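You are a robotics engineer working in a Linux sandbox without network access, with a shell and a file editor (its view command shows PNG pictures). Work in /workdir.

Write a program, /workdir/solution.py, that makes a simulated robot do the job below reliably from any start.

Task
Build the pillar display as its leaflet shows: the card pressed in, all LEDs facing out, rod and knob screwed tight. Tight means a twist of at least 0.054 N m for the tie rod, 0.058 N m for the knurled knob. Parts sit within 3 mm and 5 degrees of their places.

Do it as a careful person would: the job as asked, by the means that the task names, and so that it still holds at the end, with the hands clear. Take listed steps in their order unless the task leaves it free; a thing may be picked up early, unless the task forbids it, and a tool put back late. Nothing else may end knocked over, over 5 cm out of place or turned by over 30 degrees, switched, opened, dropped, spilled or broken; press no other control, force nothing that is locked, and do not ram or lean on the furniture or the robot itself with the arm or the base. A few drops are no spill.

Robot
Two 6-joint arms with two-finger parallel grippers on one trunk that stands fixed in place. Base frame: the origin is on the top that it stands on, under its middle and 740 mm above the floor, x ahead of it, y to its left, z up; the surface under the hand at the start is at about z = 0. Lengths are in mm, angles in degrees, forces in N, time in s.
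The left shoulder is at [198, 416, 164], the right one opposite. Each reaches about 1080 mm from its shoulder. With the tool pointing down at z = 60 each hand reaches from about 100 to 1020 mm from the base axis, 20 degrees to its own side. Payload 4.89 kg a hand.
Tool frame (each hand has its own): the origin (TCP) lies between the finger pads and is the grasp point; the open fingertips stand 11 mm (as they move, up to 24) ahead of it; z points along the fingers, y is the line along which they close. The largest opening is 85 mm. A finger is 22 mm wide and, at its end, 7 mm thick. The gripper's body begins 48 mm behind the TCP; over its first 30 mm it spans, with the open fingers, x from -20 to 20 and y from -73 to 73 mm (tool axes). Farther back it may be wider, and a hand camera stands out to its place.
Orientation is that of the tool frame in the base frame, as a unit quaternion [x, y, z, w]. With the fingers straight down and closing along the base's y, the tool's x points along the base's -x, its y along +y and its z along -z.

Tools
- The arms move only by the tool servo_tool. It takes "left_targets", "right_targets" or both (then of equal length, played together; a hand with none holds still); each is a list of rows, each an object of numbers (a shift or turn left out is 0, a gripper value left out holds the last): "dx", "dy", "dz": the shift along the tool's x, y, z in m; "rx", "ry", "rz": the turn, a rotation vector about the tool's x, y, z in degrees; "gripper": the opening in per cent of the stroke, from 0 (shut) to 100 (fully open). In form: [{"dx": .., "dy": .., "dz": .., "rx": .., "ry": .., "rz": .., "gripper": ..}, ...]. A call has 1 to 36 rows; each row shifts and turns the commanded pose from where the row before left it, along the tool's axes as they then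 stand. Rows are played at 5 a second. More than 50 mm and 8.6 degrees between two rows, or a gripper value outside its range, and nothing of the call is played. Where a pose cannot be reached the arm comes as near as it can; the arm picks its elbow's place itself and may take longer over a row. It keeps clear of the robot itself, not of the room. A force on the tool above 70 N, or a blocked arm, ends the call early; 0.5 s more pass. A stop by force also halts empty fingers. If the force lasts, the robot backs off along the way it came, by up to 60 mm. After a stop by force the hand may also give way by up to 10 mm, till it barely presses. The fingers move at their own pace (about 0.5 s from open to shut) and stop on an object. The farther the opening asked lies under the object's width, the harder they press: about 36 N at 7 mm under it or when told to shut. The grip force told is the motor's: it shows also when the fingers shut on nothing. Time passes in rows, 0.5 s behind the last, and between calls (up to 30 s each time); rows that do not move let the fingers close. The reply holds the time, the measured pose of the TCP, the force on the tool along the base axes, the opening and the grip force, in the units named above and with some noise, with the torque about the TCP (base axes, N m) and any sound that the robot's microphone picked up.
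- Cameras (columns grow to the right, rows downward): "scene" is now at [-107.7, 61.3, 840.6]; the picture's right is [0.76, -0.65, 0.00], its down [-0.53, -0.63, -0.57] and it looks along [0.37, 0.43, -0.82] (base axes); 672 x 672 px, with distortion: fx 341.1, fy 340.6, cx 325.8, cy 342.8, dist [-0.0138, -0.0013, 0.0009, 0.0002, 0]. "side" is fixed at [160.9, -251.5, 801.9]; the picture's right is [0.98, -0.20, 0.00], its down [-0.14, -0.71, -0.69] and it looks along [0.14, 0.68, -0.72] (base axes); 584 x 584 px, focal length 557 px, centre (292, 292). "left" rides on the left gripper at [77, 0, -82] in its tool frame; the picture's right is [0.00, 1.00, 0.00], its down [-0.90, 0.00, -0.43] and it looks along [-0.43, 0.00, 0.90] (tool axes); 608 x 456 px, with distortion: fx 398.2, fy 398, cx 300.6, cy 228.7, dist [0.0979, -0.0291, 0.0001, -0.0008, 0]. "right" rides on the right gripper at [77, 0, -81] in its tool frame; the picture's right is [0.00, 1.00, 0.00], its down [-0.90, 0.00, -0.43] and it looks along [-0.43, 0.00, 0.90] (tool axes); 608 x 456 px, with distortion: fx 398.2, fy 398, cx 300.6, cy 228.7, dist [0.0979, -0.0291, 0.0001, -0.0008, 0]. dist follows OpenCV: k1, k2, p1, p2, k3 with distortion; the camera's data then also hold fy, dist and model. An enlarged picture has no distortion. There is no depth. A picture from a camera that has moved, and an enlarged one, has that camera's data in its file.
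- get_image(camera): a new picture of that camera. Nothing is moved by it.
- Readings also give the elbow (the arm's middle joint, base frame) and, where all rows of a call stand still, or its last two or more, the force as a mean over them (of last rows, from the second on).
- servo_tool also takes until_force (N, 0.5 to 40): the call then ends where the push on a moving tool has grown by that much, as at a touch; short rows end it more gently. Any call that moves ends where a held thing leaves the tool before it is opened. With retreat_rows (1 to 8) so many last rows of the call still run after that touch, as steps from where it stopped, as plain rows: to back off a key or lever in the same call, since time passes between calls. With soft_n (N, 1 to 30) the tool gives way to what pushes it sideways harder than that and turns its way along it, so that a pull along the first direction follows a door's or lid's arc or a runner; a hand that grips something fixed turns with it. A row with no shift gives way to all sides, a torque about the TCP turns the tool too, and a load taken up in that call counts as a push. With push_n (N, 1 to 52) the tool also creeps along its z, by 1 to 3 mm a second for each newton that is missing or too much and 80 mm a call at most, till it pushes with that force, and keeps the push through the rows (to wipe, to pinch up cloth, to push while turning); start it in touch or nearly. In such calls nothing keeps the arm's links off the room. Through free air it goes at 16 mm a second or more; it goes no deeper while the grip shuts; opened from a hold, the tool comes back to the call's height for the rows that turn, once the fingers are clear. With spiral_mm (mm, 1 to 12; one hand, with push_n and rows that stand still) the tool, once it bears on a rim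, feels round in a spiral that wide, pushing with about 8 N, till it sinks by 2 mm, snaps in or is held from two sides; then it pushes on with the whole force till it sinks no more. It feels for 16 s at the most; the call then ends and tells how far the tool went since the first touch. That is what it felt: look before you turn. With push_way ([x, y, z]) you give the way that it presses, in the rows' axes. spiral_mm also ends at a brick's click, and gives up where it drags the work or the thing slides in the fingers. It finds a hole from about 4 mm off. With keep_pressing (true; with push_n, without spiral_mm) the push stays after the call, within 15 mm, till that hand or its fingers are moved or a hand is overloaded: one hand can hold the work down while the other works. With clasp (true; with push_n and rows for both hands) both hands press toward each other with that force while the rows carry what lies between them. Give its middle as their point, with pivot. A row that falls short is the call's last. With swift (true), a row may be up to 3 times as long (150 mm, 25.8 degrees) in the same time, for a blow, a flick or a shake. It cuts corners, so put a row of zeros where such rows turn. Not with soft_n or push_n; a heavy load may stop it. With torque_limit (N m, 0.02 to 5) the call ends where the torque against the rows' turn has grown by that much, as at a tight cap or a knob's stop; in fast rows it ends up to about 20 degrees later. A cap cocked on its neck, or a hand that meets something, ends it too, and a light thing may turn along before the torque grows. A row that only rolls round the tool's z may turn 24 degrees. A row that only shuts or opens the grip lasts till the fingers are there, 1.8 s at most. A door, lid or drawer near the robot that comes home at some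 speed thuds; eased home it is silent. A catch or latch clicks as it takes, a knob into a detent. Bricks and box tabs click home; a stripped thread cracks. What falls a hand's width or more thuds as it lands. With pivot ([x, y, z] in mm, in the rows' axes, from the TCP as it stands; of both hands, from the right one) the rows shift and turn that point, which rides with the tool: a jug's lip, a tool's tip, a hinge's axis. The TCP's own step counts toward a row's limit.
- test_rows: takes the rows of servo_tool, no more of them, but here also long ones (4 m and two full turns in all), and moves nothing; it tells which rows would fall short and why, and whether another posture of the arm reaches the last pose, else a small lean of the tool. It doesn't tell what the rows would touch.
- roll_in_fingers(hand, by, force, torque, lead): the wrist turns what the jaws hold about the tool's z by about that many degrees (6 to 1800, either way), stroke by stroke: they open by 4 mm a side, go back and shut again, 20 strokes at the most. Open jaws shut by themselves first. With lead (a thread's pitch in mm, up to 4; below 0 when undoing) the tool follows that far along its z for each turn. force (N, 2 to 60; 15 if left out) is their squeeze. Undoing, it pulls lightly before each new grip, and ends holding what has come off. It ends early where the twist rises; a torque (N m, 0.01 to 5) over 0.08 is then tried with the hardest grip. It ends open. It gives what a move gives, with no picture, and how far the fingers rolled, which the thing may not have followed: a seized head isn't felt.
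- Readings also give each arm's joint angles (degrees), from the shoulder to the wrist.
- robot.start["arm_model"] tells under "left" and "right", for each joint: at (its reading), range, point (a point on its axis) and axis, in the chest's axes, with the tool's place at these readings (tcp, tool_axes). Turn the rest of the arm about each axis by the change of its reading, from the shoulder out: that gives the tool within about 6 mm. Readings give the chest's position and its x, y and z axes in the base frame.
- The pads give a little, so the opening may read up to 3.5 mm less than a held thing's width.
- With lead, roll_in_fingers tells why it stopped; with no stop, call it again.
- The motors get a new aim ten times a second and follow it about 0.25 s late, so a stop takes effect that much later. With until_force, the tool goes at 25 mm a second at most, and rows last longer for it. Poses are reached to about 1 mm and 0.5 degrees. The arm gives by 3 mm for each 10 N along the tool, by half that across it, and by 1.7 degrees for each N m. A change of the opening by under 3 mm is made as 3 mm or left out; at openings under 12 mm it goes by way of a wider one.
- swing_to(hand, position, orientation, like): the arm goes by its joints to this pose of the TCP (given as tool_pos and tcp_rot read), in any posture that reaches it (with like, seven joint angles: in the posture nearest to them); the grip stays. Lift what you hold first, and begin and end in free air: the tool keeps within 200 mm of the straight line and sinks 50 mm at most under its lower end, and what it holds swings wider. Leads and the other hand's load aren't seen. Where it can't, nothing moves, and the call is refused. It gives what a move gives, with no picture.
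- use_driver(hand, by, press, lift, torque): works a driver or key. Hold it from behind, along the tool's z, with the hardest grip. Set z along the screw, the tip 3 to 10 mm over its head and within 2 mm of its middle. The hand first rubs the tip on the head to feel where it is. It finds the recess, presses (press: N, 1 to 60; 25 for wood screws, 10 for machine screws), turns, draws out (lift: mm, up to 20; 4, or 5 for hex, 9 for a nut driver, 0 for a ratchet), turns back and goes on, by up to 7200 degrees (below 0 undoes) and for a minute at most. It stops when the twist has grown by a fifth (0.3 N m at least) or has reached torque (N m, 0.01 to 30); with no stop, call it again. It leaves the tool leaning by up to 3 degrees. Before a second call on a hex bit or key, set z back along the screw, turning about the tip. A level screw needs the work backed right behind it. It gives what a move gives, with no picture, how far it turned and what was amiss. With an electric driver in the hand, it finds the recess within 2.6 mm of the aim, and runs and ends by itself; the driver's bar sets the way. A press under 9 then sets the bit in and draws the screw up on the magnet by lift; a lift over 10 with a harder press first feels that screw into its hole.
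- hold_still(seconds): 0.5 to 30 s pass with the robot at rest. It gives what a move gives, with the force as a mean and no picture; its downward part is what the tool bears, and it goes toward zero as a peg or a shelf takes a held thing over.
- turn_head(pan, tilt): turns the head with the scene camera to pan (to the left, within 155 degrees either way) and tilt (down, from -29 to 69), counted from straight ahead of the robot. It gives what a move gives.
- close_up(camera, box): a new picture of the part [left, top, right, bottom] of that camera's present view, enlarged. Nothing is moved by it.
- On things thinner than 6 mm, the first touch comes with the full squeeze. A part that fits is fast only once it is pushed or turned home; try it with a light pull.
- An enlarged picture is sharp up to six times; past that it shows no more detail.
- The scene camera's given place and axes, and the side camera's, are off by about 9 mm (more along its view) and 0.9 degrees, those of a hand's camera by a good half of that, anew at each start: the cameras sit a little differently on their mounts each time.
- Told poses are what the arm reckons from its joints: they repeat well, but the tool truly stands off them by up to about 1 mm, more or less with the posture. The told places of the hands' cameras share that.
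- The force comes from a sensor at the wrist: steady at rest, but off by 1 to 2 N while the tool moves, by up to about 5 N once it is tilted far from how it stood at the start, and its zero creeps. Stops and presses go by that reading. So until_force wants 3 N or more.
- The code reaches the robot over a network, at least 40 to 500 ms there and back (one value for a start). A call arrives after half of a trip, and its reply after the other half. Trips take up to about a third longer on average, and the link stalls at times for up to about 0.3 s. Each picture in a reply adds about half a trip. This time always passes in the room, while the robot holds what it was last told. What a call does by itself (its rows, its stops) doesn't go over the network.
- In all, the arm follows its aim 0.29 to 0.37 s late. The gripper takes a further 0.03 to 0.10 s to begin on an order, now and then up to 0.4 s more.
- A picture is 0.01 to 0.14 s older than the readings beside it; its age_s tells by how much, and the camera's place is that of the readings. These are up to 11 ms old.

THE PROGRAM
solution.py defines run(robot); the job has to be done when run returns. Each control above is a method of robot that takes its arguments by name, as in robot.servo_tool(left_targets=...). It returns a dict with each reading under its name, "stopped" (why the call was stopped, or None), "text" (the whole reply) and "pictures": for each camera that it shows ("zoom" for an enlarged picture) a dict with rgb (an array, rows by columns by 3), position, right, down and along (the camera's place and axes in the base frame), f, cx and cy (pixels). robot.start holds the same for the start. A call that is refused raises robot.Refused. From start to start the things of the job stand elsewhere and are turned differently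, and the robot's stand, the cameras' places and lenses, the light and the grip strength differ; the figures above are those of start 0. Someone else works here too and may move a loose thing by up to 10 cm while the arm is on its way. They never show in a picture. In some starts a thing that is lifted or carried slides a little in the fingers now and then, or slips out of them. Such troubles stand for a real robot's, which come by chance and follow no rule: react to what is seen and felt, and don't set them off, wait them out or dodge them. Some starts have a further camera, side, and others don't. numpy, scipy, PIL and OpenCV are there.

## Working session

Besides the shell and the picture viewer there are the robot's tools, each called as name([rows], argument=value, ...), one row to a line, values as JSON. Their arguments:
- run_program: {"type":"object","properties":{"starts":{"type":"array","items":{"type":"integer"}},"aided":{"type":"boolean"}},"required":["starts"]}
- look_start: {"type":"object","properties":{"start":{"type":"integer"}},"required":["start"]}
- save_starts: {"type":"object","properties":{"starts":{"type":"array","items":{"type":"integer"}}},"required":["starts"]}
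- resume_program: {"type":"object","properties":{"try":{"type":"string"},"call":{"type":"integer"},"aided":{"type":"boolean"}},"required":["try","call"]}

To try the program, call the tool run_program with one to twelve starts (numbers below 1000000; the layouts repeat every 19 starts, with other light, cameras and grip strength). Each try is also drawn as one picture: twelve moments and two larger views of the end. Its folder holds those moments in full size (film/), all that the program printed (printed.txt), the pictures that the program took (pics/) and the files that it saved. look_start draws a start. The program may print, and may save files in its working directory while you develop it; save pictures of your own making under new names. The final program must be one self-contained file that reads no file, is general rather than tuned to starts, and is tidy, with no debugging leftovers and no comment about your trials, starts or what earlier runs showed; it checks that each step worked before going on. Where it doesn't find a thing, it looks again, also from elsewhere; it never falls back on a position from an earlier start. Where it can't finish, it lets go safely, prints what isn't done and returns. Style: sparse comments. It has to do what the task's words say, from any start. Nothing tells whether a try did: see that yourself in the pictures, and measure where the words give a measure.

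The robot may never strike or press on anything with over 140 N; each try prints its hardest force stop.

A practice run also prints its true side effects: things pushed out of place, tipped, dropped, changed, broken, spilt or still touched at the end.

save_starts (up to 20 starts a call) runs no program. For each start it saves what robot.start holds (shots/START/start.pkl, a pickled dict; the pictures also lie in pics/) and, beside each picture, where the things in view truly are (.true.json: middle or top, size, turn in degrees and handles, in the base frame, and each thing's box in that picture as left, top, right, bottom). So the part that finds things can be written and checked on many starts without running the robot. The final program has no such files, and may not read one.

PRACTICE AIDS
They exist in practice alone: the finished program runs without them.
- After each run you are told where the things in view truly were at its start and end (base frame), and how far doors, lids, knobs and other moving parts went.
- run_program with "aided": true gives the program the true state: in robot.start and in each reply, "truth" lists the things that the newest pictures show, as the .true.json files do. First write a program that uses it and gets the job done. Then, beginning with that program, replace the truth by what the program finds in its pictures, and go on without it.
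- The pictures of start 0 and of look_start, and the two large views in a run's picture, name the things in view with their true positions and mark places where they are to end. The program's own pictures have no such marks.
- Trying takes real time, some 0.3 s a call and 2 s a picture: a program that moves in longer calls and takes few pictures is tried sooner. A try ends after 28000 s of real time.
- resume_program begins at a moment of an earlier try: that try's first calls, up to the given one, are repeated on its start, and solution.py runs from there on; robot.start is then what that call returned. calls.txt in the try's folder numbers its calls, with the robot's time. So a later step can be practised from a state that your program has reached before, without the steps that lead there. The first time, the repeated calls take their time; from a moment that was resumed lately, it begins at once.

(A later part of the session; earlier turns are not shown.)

```bash
cd /workdir && cat src/h_job.py
```

```text
# ---------------------------------------------------------------- the job

TIGHT = 0.08  # N m
NAMES = {'card': 'card', 'rod': 'tie rod', 'post': 'corner post', 'module': 'LED module', 'cap': 'cap', 'knob': 'knob'}


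class Slid(Trouble):
    """The held part has slid so far that it has to be taken anew."""


def hops(option):
    """Offsets to try in turn when a part does not go in."""
    if option.parent is None:
        return [(0, 0)]
    if option.grasp.edgewise:
        return [(0, y * (1.4 if option.part.kind == 'card' else 3)) for y in (0, 1, -1, 2, -2, 3, -3, 4, -4)]
    if option.parent.kind == 'rack':
        return [(0, 0), (3, 0), (-3, 0), (6, 0), (-6, 0), (0, 3), (0, -3)]
    if option.part.kind == 'module':
        return [(1.8 * x, 0) for x in (0, 1, -1, 2, -2, 3, -3)] + [(x, y) for x in (0, 1.8, -1.8) for y in (2.5, -2.5)]
    step = 1.3 if option.part.kind == 'knob' else 1.8
    mesh = [(step * (i + j / 2), step * 0.87 * j) for i in range(-2, 3) for j in range(-2, 3) if abs(i + j) <= 2]
    return sorted(mesh, key=lambda hop: math.hypot(hop[0], 1.2 * hop[1]))


class Job:
    def __init__(self, robot):
        self.rig = Rig(robot)
        self.world = self.rig.world
        self.planner = Planner(self.world)
        self.sight = Sight(self.rig, self.planner)
        self.base, self.rack = self.sight.kit['base'], self.sight.kit['rack']
        self.todo = list(ORDER)
        self.rack_moved, self.lost, self.card_home = np.zeros(2), None, False

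    def clearance(self, part, grasp):
        """How far the hand draws back from a grasp to have its fingers well over the part."""
        return part.corners()[:, 2].max() - apply(part.T @ grasp.G, (0, 0, PAD))[2] + 40

    def seize(self, option):
        """Looks at a part and shuts the fingers on it."""
        part, arm, grasp = option.part, option.arm, option.grasp
        height = self.clearance(part, grasp)
        self.sight.calibrate(arm)
        if not part.astray:
            self.rig.spread(arm, 85)
            self.sight.look([arm], part.parent or part, part.T @ grasp.G)
        self.rig.spread(arm, grasp.width + SPARE)
        self.rig.travel(arm, part.drawn(grasp.G, height))
        try:
            self.sight.pinpoint(arm, part)
            self.close_on(option, height)
        except Missing:
            if not part.astray:
                self.sight.look([arm], part.parent or part)
            raise

    def close_on(self, option, height):
        part, arm, grasp = option.part, option.arm, option.grasp
        self.rig.move(arm, [part.drawn(grasp.G, h) for h in (height, height - 24)], 15)
        blocked = self.rig.feel(arm, part.T @ grasp.G)
        if not blocked:
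            self.rig.grip(arm, 0)
        note('seize', part.kind, blocked, arm.opening, untwist(inv(arm.T) @ part.T @ grasp.G), self.rig.force(arm))  # DBG
        if blocked or abs(arm.opening - grasp.width) > 2.5:
            self.world.shunned[arm].append(part.T @ grasp.G)
            self.rig.grip(arm, grasp.width + SPARE)
            self.rig.move(arm, part.drawn(grasp.G, height), 15)
            raise Missing(f'the fingers missed the {part.kind}')

    def take(self, option):
        """Takes a part and lifts it; True if it had fallen into its seat and could be finished where it was."""
        part, arm, grasp = option.part, option.arm, option.grasp
        self.seize(option)
        if part.parent is self.rack and len(self.world.on(self.rack)) == 1 and norm(self.rack_moved) > 20:
            self.slide(option, self.rack, -self.rack_moved)
        pad, depth = shift(z=PAD), stroke_of(part, part.parent) + part.sunk
        off = untwist(inv(arm.T @ pad) @ part.T @ grasp.G @ pad) * (1, 0, 1, 0, 1, 0)
        lifted = [part.drawn(grasp.G, depth + HOVER)]
        entered = option.parent is self.base and misfit(part, raised(option.target, self.height(option))) < 3
        if not part.astray:
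            part.home = part.parent, part.local
        part.attach(arm, arm.T @ pad @ twist(off) @ inv(grasp.G @ pad))
        part.views, part.sunk = [], 0
        arm.held, arm.gripped, arm.slid, arm.pressed, self.rig.sounds = part, arm.opening, 0.0, False, ''
        if entered and self.height(option) < option.stroke + 1.5 and self.holds(option):
            return True
        if depth == 0:
            low = raised(arm.aim, 6)
            aside = (self.rig.way_up(arm, low, 0) or [low])[0]
            lifted = [low, aside, raised(aside, HOVER - 6)]
        self.rig.move(arm, lifted, 10)
        return False

    def slide(self, option, thing, offset):
        """Drags a thing by what is in the fingers, easing its weight so that it does not jam."""
        arm, before = option.arm, option.arm.T
        start = raised(arm.aim, 3)
        self.rig.move(arm, start, pressing=True)
        self.rig.feel(arm, shift(*offset * (1 + 3 / norm(offset))) @ start, 35)
        self.rig.move(arm, shift(*(arm.T - before)[:2, 3]) @ before)
        moved = (arm.T - before)[:2, 3]
        note('slide', thing.kind, offset, moved)  # DBG
        thing.local = shift(*moved) @ thing.local
        if thing is self.rack:
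            self.rack_moved = self.rack_moved + moved

    def let_go(self, option):
        arm = option.arm
        self.rig.grip(arm, option.grasp.width + LOOSE)
        self.rig.move(arm, raised(arm.aim, self.clearance(option.part, option.grasp)), 15)

    def make_room(self):
        """Slides the rack and the base away from a shoulder where they stand too near it."""
        for _ in range(3):
            offsets = self.planner.make_room(self.base, self.rack, self.todo)
            note('room', *offsets)  # DBG
            if not np.any(offsets):
                return
            for thing, offset in zip((self.rack, self.base), offsets):
                option = self.planner.drag(thing, offset) if offset.any() else None
                if option:
                    self.seize(option)
                    self.slide(option, thing, offset)
                    self.let_go(option)
                    self.sight.look([option.arm], thing, option.arm.T)

    def prepare(self):
        main = min(self.world.arms, key=lambda arm: norm(arm.foot - self.base.T[:3, 3]))
        self.sight.calibrate(main)
        for kind in ('rack', 'holder'):
            self.sight.look(self.world.arms, self.sight.kit[kind])
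        self.sight.fence()
        self.make_room()

    def detour(self, part):
        """A first move for a part on the table that cannot go to the base as it is."""
        planner, spots = self.planner, self.sight.free_spots(part)
        if not part.astray:
            return planner.relay(part, spots, lambda: planner.to_base(part, self.base))
        option = planner.rescue(part, self.base, spots)
        if option or part.kind == 'cap':
            return option
        return planner.relay(part, self.sight.free_spots(part, part.shape.height / 2),
                             lambda: planner.rescue(part, self.base, spots[:4]), lying(part))

    def nudge(self, part):
        """Pushes a stray part that cannot be taken where it lies to where it can, or at least to another place."""
        kept, others = part.local, []
        visited = [T for thing, T in self.sight.refuted if thing is part]
        for arm, T, offset in itertools.islice(self.planner.pushes(part, visited), 24):
            part.local = shift(*offset) @ kept
            good, part.local = self.detour(part), kept
            if not good:
                others.append((arm, T, offset))
            elif self.push(part, arm, T, offset):
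                return True
        return any(self.push(part, *way) for way in others[:3])

    def push(self, part, arm, T, offset):
        """Sets the shut fingers down behind a part and pushes it; False if they came down on something."""
        self.rig.grip(arm, 0)
        self.rig.travel(arm, raised(T, 40))
        self.rig.feel(arm, raised(T, -3), 5, 3, 5)
        start = raised(arm.T, 1.5)
        down = gap(start, T)[0] < 3
        if down:
            self.rig.move(arm, start)
            self.rig.feel(arm, shift(*offset) @ start, 7, 3)
            part.local = shift(*(arm.T - start)[:2, 3]) @ part.local
            self.rig.move(arm, shift(*-3 * unit(offset)) @ arm.aim)
        note('nudge', part.kind, offset, untwist(inv(T) @ start), (arm.T - start)[:3, 3], self.rig.force(arm))  # DBG
        self.rig.move(arm, raised(arm.aim, 40), 15)
        return down

    def choose(self, kind):
        loose = next((t for t in self.world.things if t.kind == kind and t.parent is None), None)
        option = self.planner.next_move(kind, self.base) or loose and self.detour(loose)
        if loose and (option is None and (loose.astray or not self.planner.all_picks(loose))
                      or loose.astray and self.sight.trust(loose, loose.T) < 0.65):
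            self.nudge(loose)
            self.lose(loose)
            raise Trouble(f'the {kind} could not be taken where it lay')
        if option is None:
            self.make_room()
            raise Trouble(f'no arm can bring the {kind} to the base')
        note('choose', kind, option.arm.name, f'{option.cost:.1f}', option.parent and option.parent.kind, np.round(option.seat[:3, 3]), option.grasp.width, f'{math.degrees(math.acos(min(1, -option.grasp.G[2, 2]))):.0f}')  # DBG
        return option

    def height(self, option):
        """How far the part is above its seat."""
        return option.part.T[2, 3] - option.target[2, 3]

    def check_grasp(self, option, limit):
        part, arm = option.part, option.arm
        self.sight.in_hand(arm)
        swing = gap(inv(part.local), option.grasp.G)[1] * (part.kind == 'cap')
        if option.parent is self.base and (arm.slid > limit or swing > 3.5):
            raise Slid(f'the {part.kind} has slid in the fingers')

    def aim(self, option):
        """Measures the seat and the held part from beside the seat, then goes over it."""
        part, arm = option.part, option.arm

        def over(height):
            return raised(option.target @ inv(part.local), option.stroke + HOVER + height)
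        if option.parent is None:
            self.rig.travel(arm, over(0))
        else:
            y = over(0)[:3, 1]
            poses = [((abs(a) + abs(b) + h) / 30, shift(*(a * unit(np.cross(UP, y)) + b * y)) @ over(h))
                     for a in (0, -40) for b in (22, -22, 50, -50) for h in (5, 35)]
            self.sight.look([arm], option.parent, over(0), poses)
        self.check_grasp(option, 5.5 if part.kind == 'card' else math.inf)
        self.rig.travel(arm, over(0))

    def insert(self, option):
        """Lowers the held part into its seat; if that fails, it is drawn straight out again unless it holds fast."""
        try:
            self.feel_in(option)
        except Trouble as trouble:
            out = raised(option.arm.aim, max(option.stroke - self.height(option), 0) + HOVER)
            if isinstance(trouble, Dropped) or not self.rig.feel(option.arm, out, 10):
                raise

    def feel_in(self, option):
        part, arm = option.part, option.arm
        height, heights, arm.pressed = option.stroke + 2, [], True
        swingable = part.kind == 'module' or part.kind == 'card' and option.parent is self.base
        for k, hop in enumerate(hops(option)):
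            goal = option.target @ shift(*hop) @ inv(part.local)
            self.rig.feel(arm, raised(goal, height + 3))
            note('over', part.kind, np.round(hop, 1), untwist(inv(option.target @ shift(*hop)) @ part.T))  # DBG
            touched = self.rig.feel(arm, raised(goal, -8), 6, 3.5, 10)
            note('touch', part.kind, touched, untwist(inv(option.target) @ part.T), self.rig.force(arm), truth(part))  # DBG
            if not touched or k == 0 and option.parent and self.sight.has_moved(arm, option.parent):
                break
            heights.append(self.height(option))
            height = max(heights[-1], option.stroke)
            if self.holds(option):
                return
            if swingable and heights[-1] < heights[0] - 1.5:  # it is giving way in the fingers
                break
            option.rim = min(option.rim, self.height(option))
            self.rig.move(arm, raised(arm.aim, max(height - self.height(option), 0) + 3), 10)
        raise (Slid if arm.slid > 2.5 and k else Trouble)(f'the {part.kind} does not go in')

    def holds(self, option):
        """Finishes what the first touch began, and tells whether the part may be let go."""
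        kind, height = option.part.kind, self.height(option)
        if option.parent is self.base and kind == 'card':
            return self.press_card(option)
        if option.parent is self.base and kind in ('rod', 'knob'):
            return self.start_thread(option)
        if kind != 'cap' and 4 < height < min(option.stroke - 8, 30):
            self.rig.feel(option.arm, raised(option.arm.aim, -height - 8), 12, 3.5, 10)
            self.rig.move(option.arm, raised(option.arm.aim, 1.5))
            return True
        return height < (4 if option.parent else 12)

    def press_card(self, option):
        """Presses until the slot snaps; hard only once the slot has a hold of the card."""
        arm = option.arm
        if self.height(option) < 0.5 and 'snap' not in self.rig.sounds and not self.resists(arm, arm.T):
            return False
        if not self.snaps(arm, 15):
            entered = option.part.T
            if self.height(option) > max(option.rim - 1.2, 2) and not self.resists(arm, arm.T):
                return False
            if not self.snaps(arm, 24):
                if not self.resists(arm, arm.T):
                    raise Slid('the card has slid in the fingers')
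                if option.grasp.edgewise:
                    return True
                self.bear_on_shield(option, raised(entered, 0.7))
                if not (self.snaps(arm, 32) or self.snaps(arm, 40) or self.resists(arm, arm.T)):
                    raise Slid('the card does not hold')
        self.rig.feel(arm, raised(arm.aim, -8), 10, 2)
        note('card', f'{self.height(option):.1f}', self.rig.force(arm))  # DBG
        self.card_home = True
        return True

    def snaps(self, arm, force):
        """Presses straight down, allowing for the arm's greater give along the tool, unless a snap has been heard."""
        if 'snap' not in self.rig.sounds:
            give = 0.15 * force * (UP + arm.T[2, 2] * arm.T[:3, 2])
            self.rig.move(arm, shift(*-give - 7 * UP) @ arm.T, 2, until_force=force)
            note('card', force, f'{arm.held.T[2, 3] - 35.5:.1f}', self.rig.reply.get('heard'), self.rig.force(arm))  # DBG
        return 'snap' in self.rig.sounds

    def bear_on_shield(self, option, card):
        """Takes the card anew by its top, with the fingertips on the ledge of its shield, where they cannot slide."""
        arm = option.arm
        tips = apply(arm.T, lattice((-11, 11), (0,), (fingertip(2),)))
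        tip = tips[tips[:, 2] < tips[:, 2].min() + 1].mean(0)
        self.rig.grip(arm, option.grasp.width + LOOSE)
        with suppress(Trouble):
            self.rig.move(arm, shift(*apply(card, (0, 0, 52.7)) - tip) @ arm.T, 10)
        self.rig.grip(arm, 0)
        option.part.attach(arm, card)
        arm.gripped, arm.slid = arm.opening, SAG
        note('shield', arm.opening)  # DBG

    def resists(self, arm, T, force=1.5):
        """Whether the held part resists a light pull from the tool pose T."""
        self.rig.move(arm, T, pressing=True)
        rest = self.rig.force(arm)[2]
        self.rig.move(arm, raised(T, 2), pressing=True)
        note('pull', rest, rest - self.rig.force(arm)[2])  # DBG
        return rest - self.rig.force(arm)[2] > force

    def start_thread(self, option):
        """Gives the part half a turn and tries with a light pull whether the thread has taken."""
        arm, axis, start = option.arm, option.target, raised(option.arm.aim, -1)
        spare = max(math.degrees(arm.config(start)[5]) + 169, 0)
        poses = [axis @ turn(z=-a) @ inv(axis) @ start for a in FIRST_TURN if a <= spare]
        self.rig.move(arm, poses, pressing=True)
        note('turned', f'{self.height(option):.1f}', self.rig.force(arm))  # DBG
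        taken = self.resists(arm, raised(poses[-1], 1), 2.3)
        self.rig.move(arm, raised(poses[-1], 0.8) if taken else [raised(T, 3) for T in poses[::-1]])
        return taken

    def tighten(self, option):
        """Turns a part whose thread has taken until the twist stops it twice at the same place."""
        arm, stops, turned = option.arm, 0, 0.0
        self.rig.grip(arm, option.grasp.width + LOOSE)
        centre = apply(option.target @ option.grasp.G, (0, 0, option.stroke * -0.6))
        centred = np.r_[arm.config(shift(*centre) @ DOWN)[:5], arm.config(arm.T)[5]]
        self.rig.move(arm, curve(arm, [arm.config(arm.aim), centred]))
        while stops < 2 and turned < 4000:
            reply = self.rig.read(self.rig.robot.roll_in_fingers(hand=arm.name, by=900, lead=1.0, torque=TIGHT))
            arm.aim, rolled = arm.T, abs(float(reply.get('fingers rolled', 900)))
            note('roll', reply['stopped'], rolled, arm.T[:3, 3], reply.get('heard'), arm.config(arm.T)[5])  # DBG
            stops = 0 if not reply['stopped'] else stops + 1 if rolled < 12 else 1
            turned += max(rolled, 45)
        return stops == 2

    def release(self, option):
        """Lets go of a part that is down in its place, and checks that it stays there."""
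        part, arm, fitted = option.part, option.arm, option.parent is self.base
        arm.held = None
        part.attach(option.parent, option.target)
        if fitted and part.kind in ('rod', 'knob'):
            good = self.tighten(option)
            self.let_go(option)
        else:
            self.let_go(option)
            good = self.card_home if fitted and part.kind == 'card' else self.sight.seated(arm, part)
        if not good or not fitted and part.kind not in TOPS and (part.parent is None or part.kind == 'card'):
            self.lose(part, doubt=not good)
        elif fitted:
            self.todo.remove(part.kind)

    def refuge(self, option, at_home):
        """Where the held part can be put for a new grasp: where it came from, or on the bare table."""
        part, (parent, seat), places = option.part, option.part.home, []
        stands = [([np.eye(4)], 0)] * (part.kind not in ('card', 'rod'))
        for rests, length in stands + [(lying(part), part.shape.height / 2)] * (part.kind != 'cap'):
            spots = self.sight.free_spots(part, length)
            places += [(None, table_seats(some, rests)) for some in (spots[:6], spots[6:]) if some]
        places.insert(0 if at_home and parent else len(places), (parent, [seat @ turn(z=a) for a in TURNS[part.kind]]))
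        return next(filter(None, (self.planner.seating(part, option.arm, option.grasp, *p) for p in places)), option)

    def deliver(self, option):
        """Places the held part; after a failure it tries afresh, and in the end stands the part somewhere safe."""
        part, arm, grasp = option.part, option.arm, option.grasp
        at_home = itertools.cycle((True, False, False))
        for attempt in range(8):
            try:
                if attempt == 0 and part.upright:
                    self.check_grasp(option, 7 if part.shape.height < 100 else 14)
                self.aim(option)
                self.insert(option)
                return option
            except Trouble as trouble:
                if isinstance(trouble, Dropped):
                    raise
                print(f'Trying again: {trouble}.')
                note('trouble', trouble)  # DBG
                onward = attempt < 3 and option.parent is self.base and not isinstance(trouble, Slid)
            onward = onward and self.planner.seating(part, arm, grasp, *self.planner.open_seats(part, self.base))
            option = onward or self.refuge(option, next(at_home))
        raise Trouble(f'the {part.kind} cannot be set down')

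    def lose(self, part, doubt=True):
        """Strikes a part off what is known, so that it is looked for next."""
        part.attach(None, part.T)
        self.sight.refuted += [(part, part.T)] * doubt
        self.world.things.remove(part)
        self.lost = part

    def open_seats(self, part):
        return [self.base.T @ seat for seat in self.planner.open_seats(part, self.base)[1]]

    def recover(self):
        """Finds the lost part; it may be in a seat, in its holder or anywhere around."""
        part, (parent, local) = self.lost, self.lost.home or (None, self.lost.local)
        home, last = local if parent is None else parent.T @ local, part.T[:2, 3]
        places = [last]
        for place in [home[:2, 3], self.base.T[:2, 3]] + [last + 230 * turn(z=a)[:2, 0] for a in range(0, 360, 60)]:
            places += [place] if norm(places - place).min() > 130 else []
        likely = [home, part.T, level(part.T)] + self.open_seats(part)[::len(TURNS[part.kind])]
        part.local, part.views = self.sight.search(part, places, likely)
        if part.kind in ('post', 'module') and part.T[2, 2] < -0.3:
            part.local = part.T @ end_for_end(part)
        if part.kind == 'card' and part.T[:3, 0] @ home[:3, 0] < 0:
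            part.local = part.T @ turn(z=180)
        if part.shape.rounds:
            part.local = part.T @ turn(z=math.degrees(math.atan2(-part.T[2, 0], part.T[2, 1])))
        self.world.things.append(part)
        self.lost, part.home = None, (parent, local)
        seat = min(self.open_seats(part), key=lambda S: misfit(part, S))
        if misfit(part, seat) < 4 and part.kind in ('post', 'module', 'cap'):
            part.attach(self.base, seat)
            part.views = []
            self.todo.remove(part.kind)
        elif parent and min(misfit(part, parent.T @ local @ turn(z=a)) for a in range(0, 360, 90)) < 7:
            part.attach(parent, part.T)
        elif part.kind in TOPS and misfit(part, level(part.T)) < 3:
            part.local, part.views = level(part.T), []
        elif part.upright:
            under = [t for t in self.sight.standing() if box_distances(part.T[:3, 3], t.T, t.shape.boxes) < 45]
            part.sunk = max([stroke_of(part, t) for t in under] + [0])
        note('found', part.kind, part.parent and part.parent.kind, part.astray, part.sunk, untwist(part.T), truth(part))  # DBG

    def step(self):
        if self.lost:
            return self.recover()
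        option = self.choose(self.todo[0])
        part, arm = option.part, option.arm
        try:
            self.release(option if self.take(option) else self.deliver(option))
        except Dropped:
            note('dropped', part.kind, part.T[:3, 3])  # DBG
            arm.held = None
            self.lose(part)
            self.rig.grip(arm, option.grasp.width + LOOSE)
            self.rig.move(arm, raised(arm.aim, max(OVERHEAD - arm.T[2, 3], 40)), 15)
            raise
        except Missing:
            self.lose(part)
            raise

    def loosen(self):
        """Opens fingers that were left shut."""
        for arm in self.world.arms:
            if arm.shut and arm.held is None:
                self.rig.grip(arm, arm.opening + LOOSE)

    def persist(self, action, attempts=6):
        for attempt in range(attempts):
            try:
                return action()
            except Trouble as trouble:
                if attempt == attempts - 1 or isinstance(trouble, Hopeless) or any(arm.held for arm in self.world.arms):
                    raise
                print(f'Trying again: {trouble}.')
                note('trouble', trouble)  # DBG
                self.loosen()

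    def build(self):
        self.sight.survey()
        self.persist(self.prepare)
        for _ in range(5 * len(ORDER)):
            if not self.todo:
                return
            self.persist(self.step)
        raise Trouble('too many attempts have failed')

    def withdraw(self):
        """Lowers what is still held until it is borne, lets go and raises the hands."""
        for arm in self.world.arms:
            with suppress(Trouble):
                if arm.held:
                    self.rig.feel(arm, raised(arm.aim, -arm.held.corners()[:, 2].min() - 8), 5)
            arm.held = None
            with suppress(Trouble):
                self.loosen()
                if arm.T[2, 3] < OVERHEAD + 70:
                    self.rig.move(arm, raised(arm.aim, OVERHEAD + 70 - arm.T[2, 3]), 15)


def run(robot):
    job = Job(robot)
    start_notes(job)  # DBG
    try:
        job.build()
        print('The pillar display is built.')
    except Exception as trouble:
        note('STOP', __import__('traceback').format_exc())  # DBG
        print(f'Stopped: {trouble}. Not done:', ', '.join(NAMES[kind] for kind in job.todo))
    job.withdraw()
```

```bash
cd /workdir && cat src/f_rig.py; grep -n "pressed" src/*.py
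```

```text
# ---------------------------------------------------------------- moving

class Dropped(Trouble):
    """The held part has left the fingers."""


class NoWay(Trouble):
    """No free path leads to a pose."""


def between(start, poses, step=44.0, angle=7.5):
    """Poses that lead from start straight through the given ones, in steps no longer than step or angle."""
    found = []
    for last, goal in zip([start, *poses], poses):
        distance, degrees = gap(last, goal)
        count = max(1, math.ceil(max(distance / step, degrees / angle) - 1e-6))
        found += [blend(last, goal, (k + 1) / count) for k in range(count)]
    return found


def rows_along(start, poses, step):
    poses = between(start, poses, step, 8.2)
    steps = [untwist(inv(a) @ b) * (1e-3, 1e-3, 1e-3, 1, 1, 1) for a, b in zip([start] + poses, poses)]
    return [dict(zip(('dx', 'dy', 'dz', 'rx', 'ry', 'rz'), v.tolist())) for v in steps]


def curve(arm, configs, step=44.0, angle=7.5):
    """Poses along the configs, each about a row from the last."""
    poses = []
    for a, b in zip(configs, configs[1:]):
        fine = arm.pose(np.linspace(a, b, 9))
        need = np.array([gap(p, q) for p, q in zip(fine, fine[1:])]).max(0) * 8 / (step, angle)
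        poses += list(arm.pose(np.linspace(a, b, math.ceil(need.max()) + 1))[1:])
    return poses or [arm.pose(configs[-1])]


def leeway(poses, ends, rooms):
    """The room that the poses of a path should have; near its ends, which have these rooms, it may be tight."""
    points = np.array(poses)[:, :3, 3]
    return np.minimum(12, np.min([room - 1 + 0.08 * norm(points - T[:3, 3]) for T, room in zip(ends, rooms)], 0))


def thread_through(nodes, lengths, free):
    """The shortest chain of free legs from the first node to the second, or None; only promising legs are tried."""
    near = lengths <= np.sort(lengths)[:, :24][:, -1:]
    graph, tried = lengths * (near | near.T), {}
    while len(tried) < 400:
        before, chain = dijkstra(graph, indices=1, return_predecessors=True)[1], [0]
        while chain[-1] not in (1, -9999):
            chain.append(before[chain[-1]])
        if chain[-1] < 0:
            break
        for i, j in set(zip(chain, chain[1:])) - tried.keys():
            tried[i, j] = free(np.linspace(nodes[i], nodes[j], 3 + int(12 * lengths[i, j]))).all()
            graph[i, j] = graph[j, i] = graph[i, j] * tried[i, j]
        if all(tried[leg] for leg in zip(chain, chain[1:])):
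            return nodes[chain]


class Rig:
    """The robot: its calls, and paths that keep clear of what is known."""

    def __init__(self, robot):
        self.robot = robot
        self.robot = Spy(robot)  # DBG
        chest = robot.start['chest position']
        self.arms = [Arm(name, np.add(robot.start['arm_model'][name]['point'][0], chest)) for name in ('left', 'right')]
        self.world, self.sounds, self.dice = World(self.arms), '', np.random.default_rng(0)
        self.read(robot.start)
        for arm in self.arms:
            arm.aim = arm.T

    def read(self, reply):
        self.reply = reply
        self.sounds += str(reply.get('heard', ''))
        for arm in self.arms:
            arm.T = shift(*reply[arm.name + '_tool_pos'])
            arm.T[:3, :3] = Rotation.from_quat(reply[arm.name + '_tcp_rot']).as_matrix()
            arm.opening = float(reply[arm.name + '_gripper_width'])
        return reply

    def force(self, arm):
        return np.array(self.reply.get(arm.name + '_mean force', self.reply[arm.name + '_wrist_force']), float)

    def servo(self, arm, rows, **options):
        self.read(self.robot.servo_tool(**{arm.name + '_targets': rows}, **options))
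        trace(self, arm, rows, options)  # DBG
        return self.reply

    def move(self, arm, poses, step=48.0, pressing=False, **options):
        """Moves through the poses. True if it got there, False if a touch that was asked for ended it."""
        poses = np.array(poses).reshape(-1, 4, 4)
        if self.in_the_way(arm, poses) and not self.world.other(arm).shut:
            self.park(self.world.other(arm), [arm.T, *poses[::-2]])
        rows = rows_along(arm.aim, poses, step) + [{}, {}]
        for first in range(0, len(rows), 36):
            stopped = self.servo(arm, rows[first:first + 36], **options)['stopped']
            short = any('out of reach' in key for key in self.reply)
            if stopped or short:
                break
        distance, degrees = gap(poses[-1], arm.T)
        errs(arm, poses[-1], len(rows)) if not stopped else 0  # DBG
        close = distance < 2 and degrees < 1 and not stopped
        pressing = (pressing or norm(self.force(arm)) > 12) and not stopped and not short
        arm.aim = poses[-1] if pressing else blend(poses[-1], arm.T, 0.3 if close else 1)
        if arm.held is not None and (arm.opening < 0.8 or 'left the tool' in (stopped or '')):
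            raise Dropped(f'the {arm.held.kind} left the fingers')
        if short or not stopped and distance > 7 + 0.3 * norm(self.force(arm)):
            self.world.margin = min(self.world.margin + 3 * short, 6)
            stopped = 'it fell short'
        if stopped and 'as was asked' not in stopped:
            self.world.shunned[arm].append(poses[-1])
            raise Trouble(f'the {arm.name} arm did not get there: {stopped}')
        return not stopped

    def grip(self, arm, opening):
        arm.shut = opening == 0
        if arm.shut or abs(opening - arm.opening) > 2:
            self.servo(arm, [{'gripper': min(100.0, opening / 0.852)}])

    def spread(self, arm, opening):
        """Sets the empty fingers to an opening, high up if they have no room for it where they are."""
        now, then = (self.world.room(arm, arm.T, width)[0] for width in (arm.opening, opening))
        note('trouble spread', now, then) if then < min(now, 0) else 0  # DBG
        if then < min(now, 0) and not self.park(arm, [self.world.other(arm).T]):
            raise NoWay(f'the {arm.name} hand has no room to open')
        self.grip(arm, opening)

    def load(self, arm, sag=SAG):
        return arm.held and part_balls(arm.held.shape, arm.held.local, sag)

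    def clearest(self, arm, ways, ends, load):
        """The first way that has room to spare, else the one with most, or None; a way is a path and its fine steps."""
        best, most, tight = None, -np.inf, self.world.room(arm, ends, arm.opening, load=load)
        for path, fine in ways:
            room, need = self.world.room(arm, fine, arm.opening, load=load), leeway(fine, ends, tight)
            if (room >= need).all():
                return path
            if (room >= np.minimum(need, 0)).all() and (room - need).min() > most:
                best, most = path, (room - need).min()
        return best

    def way_up(self, arm, T, sag=SAG):
        """Two poses that lead from T into the open: a step aside from under the robot's joints, and a rise."""
        offsets = [np.zeros(2)] + [d * turn(z=a)[:2, 0] for d in (12, 25, 45, 75) for a in range(0, 360, 45)]
        rise = np.arange(0, max(OVERHEAD + 70 - T[2, 3], 1), 12)
        ways = (([shift(*o) @ T, shift(*o, rise[-1]) @ T],
                 [shift(*f * o) @ T for f in np.arange(0, 1, 0.125)] + [shift(*o, h) @ T for h in rise])
                for o in offsets)
        return self.clearest(arm, ways, [T], self.load(arm, sag))

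    def arcs(self, arm, first, last):
        """Ways between two poses; a long one leads over the top of everything."""
        start, end, heights = arm.config(first), arm.config(last), [None, 0, 490, 580, 650, 720]
        if norm(last[:2, 3] - first[:2, 3]) > 120:
            balls = carried(np.array([first, last]), self.load(arm) if arm.held else hand_balls(arm.opening))
            over = max(np.array([start[2], end[2]]) + OVERHEAD - (balls[..., 2] - balls[..., 3]).min(1))
            heights = [min(over, 720), min(over + 70, 720)] + heights
        for height in heights:
            tops = [np.r_[c[:2], max(height, start[2], end[2]), c[3:]] for c in (start, end) if height is not None]
            for top in tops:
                rise = min(top[2] + arm.WRIST * math.sin(top[3]) - arm.SHOULDER, 720)
                top[1] = min(top[1], arm.WRIST * math.cos(top[3]) + math.sqrt(740 ** 2 - rise ** 2))
            yield curve(arm, [start, *tops, end]), curve(arm, [start, *tops, end], 14, 5)

    def route(self, arm, goal):
        """A free path to the goal, or None."""
        ends, load = [arm.aim, goal], self.load(arm)
        if self.world.room(arm, goal, arm.opening, load=load)[0] < -0.5:
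            return None
        path = self.clearest(arm, self.arcs(arm, *ends), ends, load)
        if path is None and min(T[2, 3] for T in ends) < OVERHEAD + 50:
            out, back = (self.way_up(arm, T) for T in ends)
            tops = out and back and [out[-1], back[-1]]
            path = tops and self.clearest(arm, self.arcs(arm, *tops), tops, load)
            path = path and between(arm.aim, out) + path + between(back[1], [back[0], goal])
        return path

    def roam(self, arm, goal, shy=False):
        """A path by way of random configs, or None; if shy, it keeps clear of the other arm, too."""
        ends, load, other = np.array([arm.aim, goal]), self.load(arm), self.world.other(arm)
        tight, bulk = self.world.room(arm, ends, arm.opening, load=load), other.bulk(other.T[None])[0]
        apart = min(26, ball_gaps(arm.bulk(ends[:1]), bulk)[0] - 0.5)

        def free(configs):
            poses = arm.pose(configs)
            good = self.world.room(arm, poses, arm.opening, load=load) >= np.minimum(leeway(poses, ends, tight), 3)
            return good & (ball_gaps(arm.bulk(poses), bulk) >= apart) if shy else good
        scale, (first, last) = np.array([0.22, 100, 100, 0.3, 0.3, 0.7]), arm.config(ends)
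        if tight[1] < -0.5 or not free(last[None])[0]:
            return None
        lifts = np.outer((0, 25, 50, 90, 150, 250), np.eye(6)[2])
        centres = np.concatenate([first + lifts, last + lifts, np.linspace(first, last, 6) + lifts[-1]])
        spreads = scale * np.geomspace(0.05, 1.5, 60)[:, None, None]
        nodes = centres + self.dice.normal(size=(60, *centres.shape)) * spreads
        nodes = np.concatenate([centres[1:6], centres[7:], *nodes])
        nodes = nodes[(np.abs(nodes[:, [0, 3, 5]]) < (3, 1.3, 3)).all(1) & (nodes[:, 1] > 0)]
        nodes = np.concatenate([[first, last], nodes[free(nodes)]])
        chain = thread_through(nodes, norm((nodes[:, None] - nodes) / scale), free)
        return None if chain is None else curve(arm, chain)

    def arm_gap(self, arm, poses, others):
        """For each pose of the other arm, its least distance from this arm at any of the poses."""
        return ball_gaps(self.world.other(arm).bulk(np.array(others)), arm.bulk(np.array(poses)).reshape(-1, 4))

    def in_the_way(self, arm, path):
        """Whether the other arm stands too near a path of this one."""
        other = [self.world.other(arm).T]
        return self.arm_gap(arm, path, other)[0] < min(25, self.arm_gap(arm, [arm.T], other)[0] - 1)

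    def stances(self, arm, poses):
        """Poses high up at which an arm is away from poses of the other one, the best first."""
        heading, (low, high) = arm.config(arm.T)[0], self.world.swing(arm)
        stances = [(r, z, 0) for r in (300, 420, 540, 660) for z in (640, 760)] + [(260, 860, -1), (420, 860, -1)]
        spots = np.array([(h, *stance, 0, 0) for stance in stances
                          for h in np.clip(np.r_[heading, np.radians(np.arange(-120, 121, 10))], low, high)])
        spots = np.unique(spots, axis=0)
        parked = arm.pose(spots)
        apart = np.array([self.arm_gap(arm, [T], poses).min() for T in parked])
        cost = np.maximum(150 - apart, 0) + 25 * np.abs(spots[:, 0] - heading) + np.abs(spots[:, 1] - 420) / 20
        cost += np.maximum(-parked[:, 0, 3], 0) / 4
        cost[(self.world.room(arm, parked, 85, load=self.load(arm)) < 5)
             | (apart < min(30, self.arm_gap(arm, [arm.T], poses).min() + 5))] = np.inf
        return [parked[k] for k in np.argsort(cost)[:16] if cost[k] < np.inf]

    def park(self, arm, poses, in_turn=False):
        """Takes an arm away from poses of the other one; in turn, the other may first have to make way."""
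        best, stances = None, self.stances(arm, poses)
        for path in filter(None, itertools.chain((self.route(arm, T) for T in stances),
                                                 (self.roam(arm, T, True) for T in stances[::8]))):
            if not self.in_the_way(arm, path):
                return self.move(arm, path)
            best = best or path
        if best and in_turn and self.park(self.world.other(arm), [arm.T] + best[::-2]):
            return self.park(arm, poses[1:])

    def clear_path(self, arm, goal, effort):
        """A free path, or None. With some effort the arms make way for each other, with more they roam."""
        for attempt in range(3):
            path = self.route(arm, goal) or effort > 1 and self.roam(arm, goal)
            if not path or not self.in_the_way(arm, path):
                return path
            if not (effort and attempt < 2 and self.park(self.world.other(arm), [arm.T] + path[::-2], True)):
                return effort > 1 and self.roam(arm, goal, True)

    def travel(self, arm, goal, effort=2):
        """Goes to the goal by a free path, and backs off if it meets something there."""
        path = self.clear_path(arm, goal, effort)
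        if path:
            steps = list(zip([arm.aim] + path, path))[-2:] if goal[2, 3] < 300 else []
            back = ([arm.aim] + path)[:-6:-1]
            self.move(arm, path[:len(path) - len(steps)] + [blend(a, b, f) for a, b in steps for f in (0.34, 0.67, 1)])
            if norm(self.force(arm)) < 12:
                return
            self.move(arm, back, 25)
        self.world.shunned[arm].append(goal)
        raise NoWay(f'the {arm.name} arm has no free path')

    def feel(self, arm, goal, force=6.0, step=4.0, slack=0.0):
        """Goes toward the goal; True if it meets something twice at one place, or once within slack of the goal."""
        last = None
        for _ in range(5):
            if self.move(arm, goal, step, until_force=force):
                return False
            if gap(goal, arm.T)[0] < slack or last is not None and gap(last, arm.T)[0] < 1:
                break
            last = arm.T
        return True

    def view(self, arm, tool, rgb=np.zeros((456, 608, 3), np.uint8), f=HAND_FOCAL, centre=HAND_CENTRE):
        """The view from the hand at a tool pose; without a picture it tells what could be seen from there."""
        other = self.world.other(arm)
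        screens = [(tool, finger_boxes(arm.opening) + [[-2], [2]])]
        if arm.held is not None:
            screens.append((tool @ arm.held.local, arm.held.shape.screens))
        balls = [arm.links(tool[None])[1][0, :19], other.links(other.T[None])[1][0], arm.column, other.column]
        return View(rgb, f, centre, tool @ MOUNT, arm, screens, np.concatenate(balls))

    def enlarged(self, camera, edges):
        picture = self.robot.close_up(camera=camera, box=edges)['pictures']['zoom']
        T = shift(*picture['position'])
        T[:3, :3] = Rotation.from_matrix(np.transpose([picture[k] for k in ('right', 'down', 'along')])).as_matrix()
        return picture['rgb'], picture['f'], (picture['cx'], picture['cy']), T

    def picture(self, arm, points=None, margin=12.0):
        """A picture from the hand, enlarged to the points if there are any."""
        low, size = np.zeros(2), HAND_SIZE
        if points is not None:
            uv = np.clip(self.view(arm, arm.T).project(points), 0, HAND_SIZE)
            size = HAND_SIZE * np.clip(((np.ptp(uv, axis=0) + 2 * margin) / HAND_SIZE).max(), 0.2, 1)
            low = np.clip((uv.min(0) + uv.max(0) - size) / 2, 0, HAND_SIZE - size)
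        rgb, f, centre, camera = self.enlarged(arm.name, np.r_[low, np.minimum(low + size, HAND_SIZE)].round().tolist())
        tool = camera @ inv(MOUNT)
        tool[:3, 3] = arm.T[:3, 3]
        return self.view(arm, tool, rgb, f, centre)

    def head_pictures(self, pan, centres):
        """The whole view from the head, and enlarged pictures of the table round the centres."""
        self.read(self.robot.turn_head(pan=pan, tilt=62))
        size = np.array(self.robot.start['pictures']['scene']['rgb'].shape[1::-1])
        views = [View(*self.enlarged('scene', [0, 0, *size.tolist()]))]
        for x, y in centres:
            uv = views[0].project(lattice((x - 220, x + 220), (y - 220, y + 220), (0,))) / views[0].rgb.shape[1::-1]
            edges = np.clip([uv.min(0), uv.max(0)], 0, 1) * size
            views.append(View(*self.enlarged('scene', edges.ravel().round().tolist())))
        return views
src/b_arm.py:67:        self.held, self.gripped, self.slid, self.pressed = None, 0.0, 0.0, False
src/ee_stray.py:350:    """A part swings far only if it has slid or has been pressed on something."""
src/ee_stray.py:353:    if arm.pressed:
src/ee_stray.py:371:    if edge_on and arm.pressed:
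src/g_sight.py:307:        arm.gripped, arm.slid, arm.pressed = arm.opening, max(arm.slid + (part.T - T)[2, 3], 0), False
src/h_job.py:87:        arm.held, arm.gripped, arm.slid, arm.pressed, self.rig.sounds = part, arm.opening, 0.0, False, ''
src/h_job.py:230:        height, heights, arm.pressed = option.stroke + 2, [], True
```

```bash
cd /workdir && grep -n "def " src/g_sight.py; sed -n '/def in_hand/,/def seated/p' src/g_sight.py; grep -v " spot \| cal \| orient " runs/057_start145/log.txt | tail -60 | cut -c1-220
```

```text
17:def aimed(point, yaw, tilt, side, distance):
23:def extent(things):
30:    def __init__(self, rig, planner):
37:    def family(self, thing):
40:    def standing(self):
43:    def firm(self, thing):
47:    def others(self, *things):
50:    def match(self, view, things, frame, but=()):
53:    def hunt(self, views, part, place):
56:    def trust(self, thing, T):
60:    def vacant(self, thing, T):
64:    def spot(self, view, thing, centre=None):
73:    def admit(self, thing, T):
78:    def accept(self, thing):
85:    def scan(self, view, centre=None):
96:    def survey(self):
123:    def fence(self):
130:    def around(self, point, distances, near=None):
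139:    def vantage(self, arms, things, poses):
157:    def locate(self, thing, arms=None, enough=1.05):
177:    def fit(self, view, thing, reach=12.0, loose=0.0):
182:    def look(self, arms, thing, near=None, poses=()):
210:    def calibrate(self, arm):
237:    def find_eye(self, arm, thing, views):
239:        def residuals(v):
264:    def pinpoint(self, arm, part):
294:    def in_hand(self, arm):
310:    def seated(self, arm, part):
317:    def has_moved(self, arm, thing):
324:    def surround(self, point, distance, offsets, points=None):
335:    def follow(self, views):
338:            def best_fit():
349:    def sightings(self, part, place, likely, sides):
374:    def search(self, part, places, likely):
387:    def free_spots(self, part, length=0.0):
    def in_hand(self, arm):
        """Measures how the held part has slid and swung in the fingers; if it has, against two backgrounds."""
        part, views = arm.held, []
        while True:
            views.append(self.rig.picture(arm, np.concatenate([part.corners(), part.corners() - SAG * UP]), 20))
            views[-1].screens.pop()
            T = swung(views[-1], part, arm) if part.kind == 'cap' else hanging(views, part, arm)
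            higher = raised(arm.aim, 45)
            note('hand', part.kind, len(views), untwist(inv(part.T) @ T), truth(part, T), match=Match(views[-1], [part], part.T), extra=dict(opening=arm.opening, gripped=arm.gripped))  # DBG
            cramped = self.world.room(arm, higher, arm.opening, load=self.rig.load(arm))[0] < 0
            if len(views) == 2 or max(gap(T, part.T)) < 1.5 or cramped:
                break
            self.rig.move(arm, higher, 15)
        arm.gripped, arm.slid, arm.pressed = arm.opening, max(arm.slid + (part.T - T)[2, 3], 0), False
        part.attach(arm, T)

    def seated(self, arm, part):
792 choose module right 24.6 rack [  1. -81.   4.] 66 25
840 eye right 5 [ 3.44 -5.88  3.57 -0.72 -0.3   0.11 -0.75  2.42  0.06 -0.16] 0.16
840 eye right 5 [ 3.44 -5.95  3.64 -0.73 -0.3   0.07 -0.02  0.01  0.07  0.05] 0.16
840 eye right 5 [ 3.45 -5.96  3.64 -0.73 -0.3   0.07 -0.   -0.    0.07 -0.  ] 0.16
850 pin2 module 0.21 [-0.06 -0.06  0.19 -0.03  0.    0.05]  n=148 s=0.28 [-0.64  0.39 -0.17  0.    0.    0.  ] #65
866 seize module False 66.6 [ 0.16 -0.28  1.24  0.11 -0.17 -0.02] [ 1.16 -1.45  1.12]
869 hand module 1 [  0.    -0.12 -41.88  -3.4   -0.    -0.  ]  n=86 s=0.00 [0. 0. 0. 0. 0. 0.] #66
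872 hand module 2 [  0.     0.17 -41.93  -3.28  -0.    -0.  ]  n=86 s=0.00 [0. 0. 0. 0. 0. 0.] #67
877 look rack 0.88 n=40 s=0.91 [ 0.19 -0.08  0.74  0.    0.   -0.06] #68
877 hand module 1 [ 0.   -0.61  0.01 -0.29 -0.   -0.  ]  n=155 s=0.00 [0. 0. 0. 0. 0. 0.] #69
884 over module [0 0] [ 0.15  0.7  29.22  0.05 -0.09  0.01]
888 touch module False [ 0.14  0.7  -8.08  0.05 -0.09  0.01] [ 0.43 -1.4  -1.02] 
893 trouble the module does not go in
896 look rack 0.88 n=40 s=0.91 [ 0.42  0.06 -0.08  0.    0.   -0.02] #70
896 hand module 1 [-0.    0.24  0.01  0.11 -0.   -0.  ]  n=153 s=0.00 [0. 0. 0. 0. 0. 0.] #71
904 over module [0 0] [-0.22  0.49 29.16  0.16 -0.09  0.02]
908 touch module False [-0.4   0.18 -7.84  0.16 -0.09  0.02] [ 1.39 -1.77 -1.68] 
912 trouble the module does not go in
925 hand module 1 [ 0.   -0.03 -0.07 -0.05 -0.    0.  ]  n=154 s=0.00 [0. 0. 0. 0. 0. 0.] #72
931 over module [0 0] [ 0.23 -0.2   4.59 -0.14 -0.08  0.23]
933 touch module False [-0.17  0.8  -8.21  0.17  0.16 -0.19] [ 0.84 -1.31 -0.97] 
937 trouble the module does not go in
940 hand module 1 [ 0.   -0.   -0.06 -0.02 -0.    0.  ]  n=153 s=0.00 [0. 0. 0. 0. 0. 0.] #73
946 over module [0 0] [0.05 0.5  5.04 0.17 0.14 0.28]
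948 touch module False [-0.12  0.67 -8.06  0.18  0.17  0.18] [ 0.89 -1.35 -0.89] 
952 trouble the module does not go in
959 look rack 0.88 n=39 s=0.91 [-0.2   0.26  0.84  0.    0.    0.01] #74
959 hand module 1 [ 0.    0.11 -0.01  0.02  0.    0.  ]  n=153 s=0.00 [0. 0. 0. 0. 0. 0.] #75
966 over module [0 0] [-0.06 -0.18 28.01 -0.14  0.09 -0.29]
970 touch module False [-0.23 -0.05 -8.24 -0.    0.1   0.18] [ 1.44 -1.42 -1.66] 
975 trouble the module does not go in
987 hand module 1 [-0.   -0.15 -0.06 -0.08  0.    0.  ]  n=154 s=0.00 [0. 0. 0. 0. 0. 0.] #76
993 over module [0 0] [-0.13 -0.38  5.37 -0.16 -0.07 -0.41]
995 touch module False [-0.04 -0.05 -7.81 -0.11 -0.1   0.12] [ 1.4  -1.67 -0.83] 
999 trouble the module does not go in
1002 hand module 1 [ 0.   -0.01 -0.03 -0.02 -0.   -0.  ]  n=153 s=0.00 [0. 0. 0. 0. 0. 0.] #77
1008 over module [0 0] [-0.19 -0.2   5.26 -0.13 -0.1   0.12]
1010 touch module False [ 0.06  0.65 -7.83  0.17 -0.16 -0.16] [ 0.63 -1.2  -1.4 ] 
1014 trouble the module does not go in
1021 look rack 0.88 n=39 s=0.91 [ 0.03 -0.27 -0.01  0.    0.    0.01] #78
1021 hand module 1 [ 0.   -0.   -0.02 -0.03  0.   -0.  ]  n=153 s=0.00 [0. 0. 0. 0. 0. 0.] #79
1028 over module [0 0] [-1.06  0.06 28.94 -0.03  0.1   0.17]
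1032 touch module False [-0.86 -0.01 -7.36 -0.03  0.1   0.17] [ 1.26 -1.41 -1.62] 
1037 trouble the module does not go in
1037 STOP Traceback (most recent call last):
  File "solution.py", line 2818, in run
    job.build()
    ~~~~~~~~~^^
  File "solution.py", line 2798, in build
    self.persist(self.step)
    ~~~~~~~~~~~~^^^^^^^^^^^
  File "solution.py", line 2784, in persist
    return action()
  File "solution.py", line 2763, in step
    self.release(option if self.take(option) else self.deliver(option))
                                                  ~~~~~~~~~~~~^^^^^^^^
  File "solution.py", line 2714, in deliver
    raise Trouble(f'the {part.kind} cannot be set down')
<run_path>.Trouble: the module cannot be set down
```

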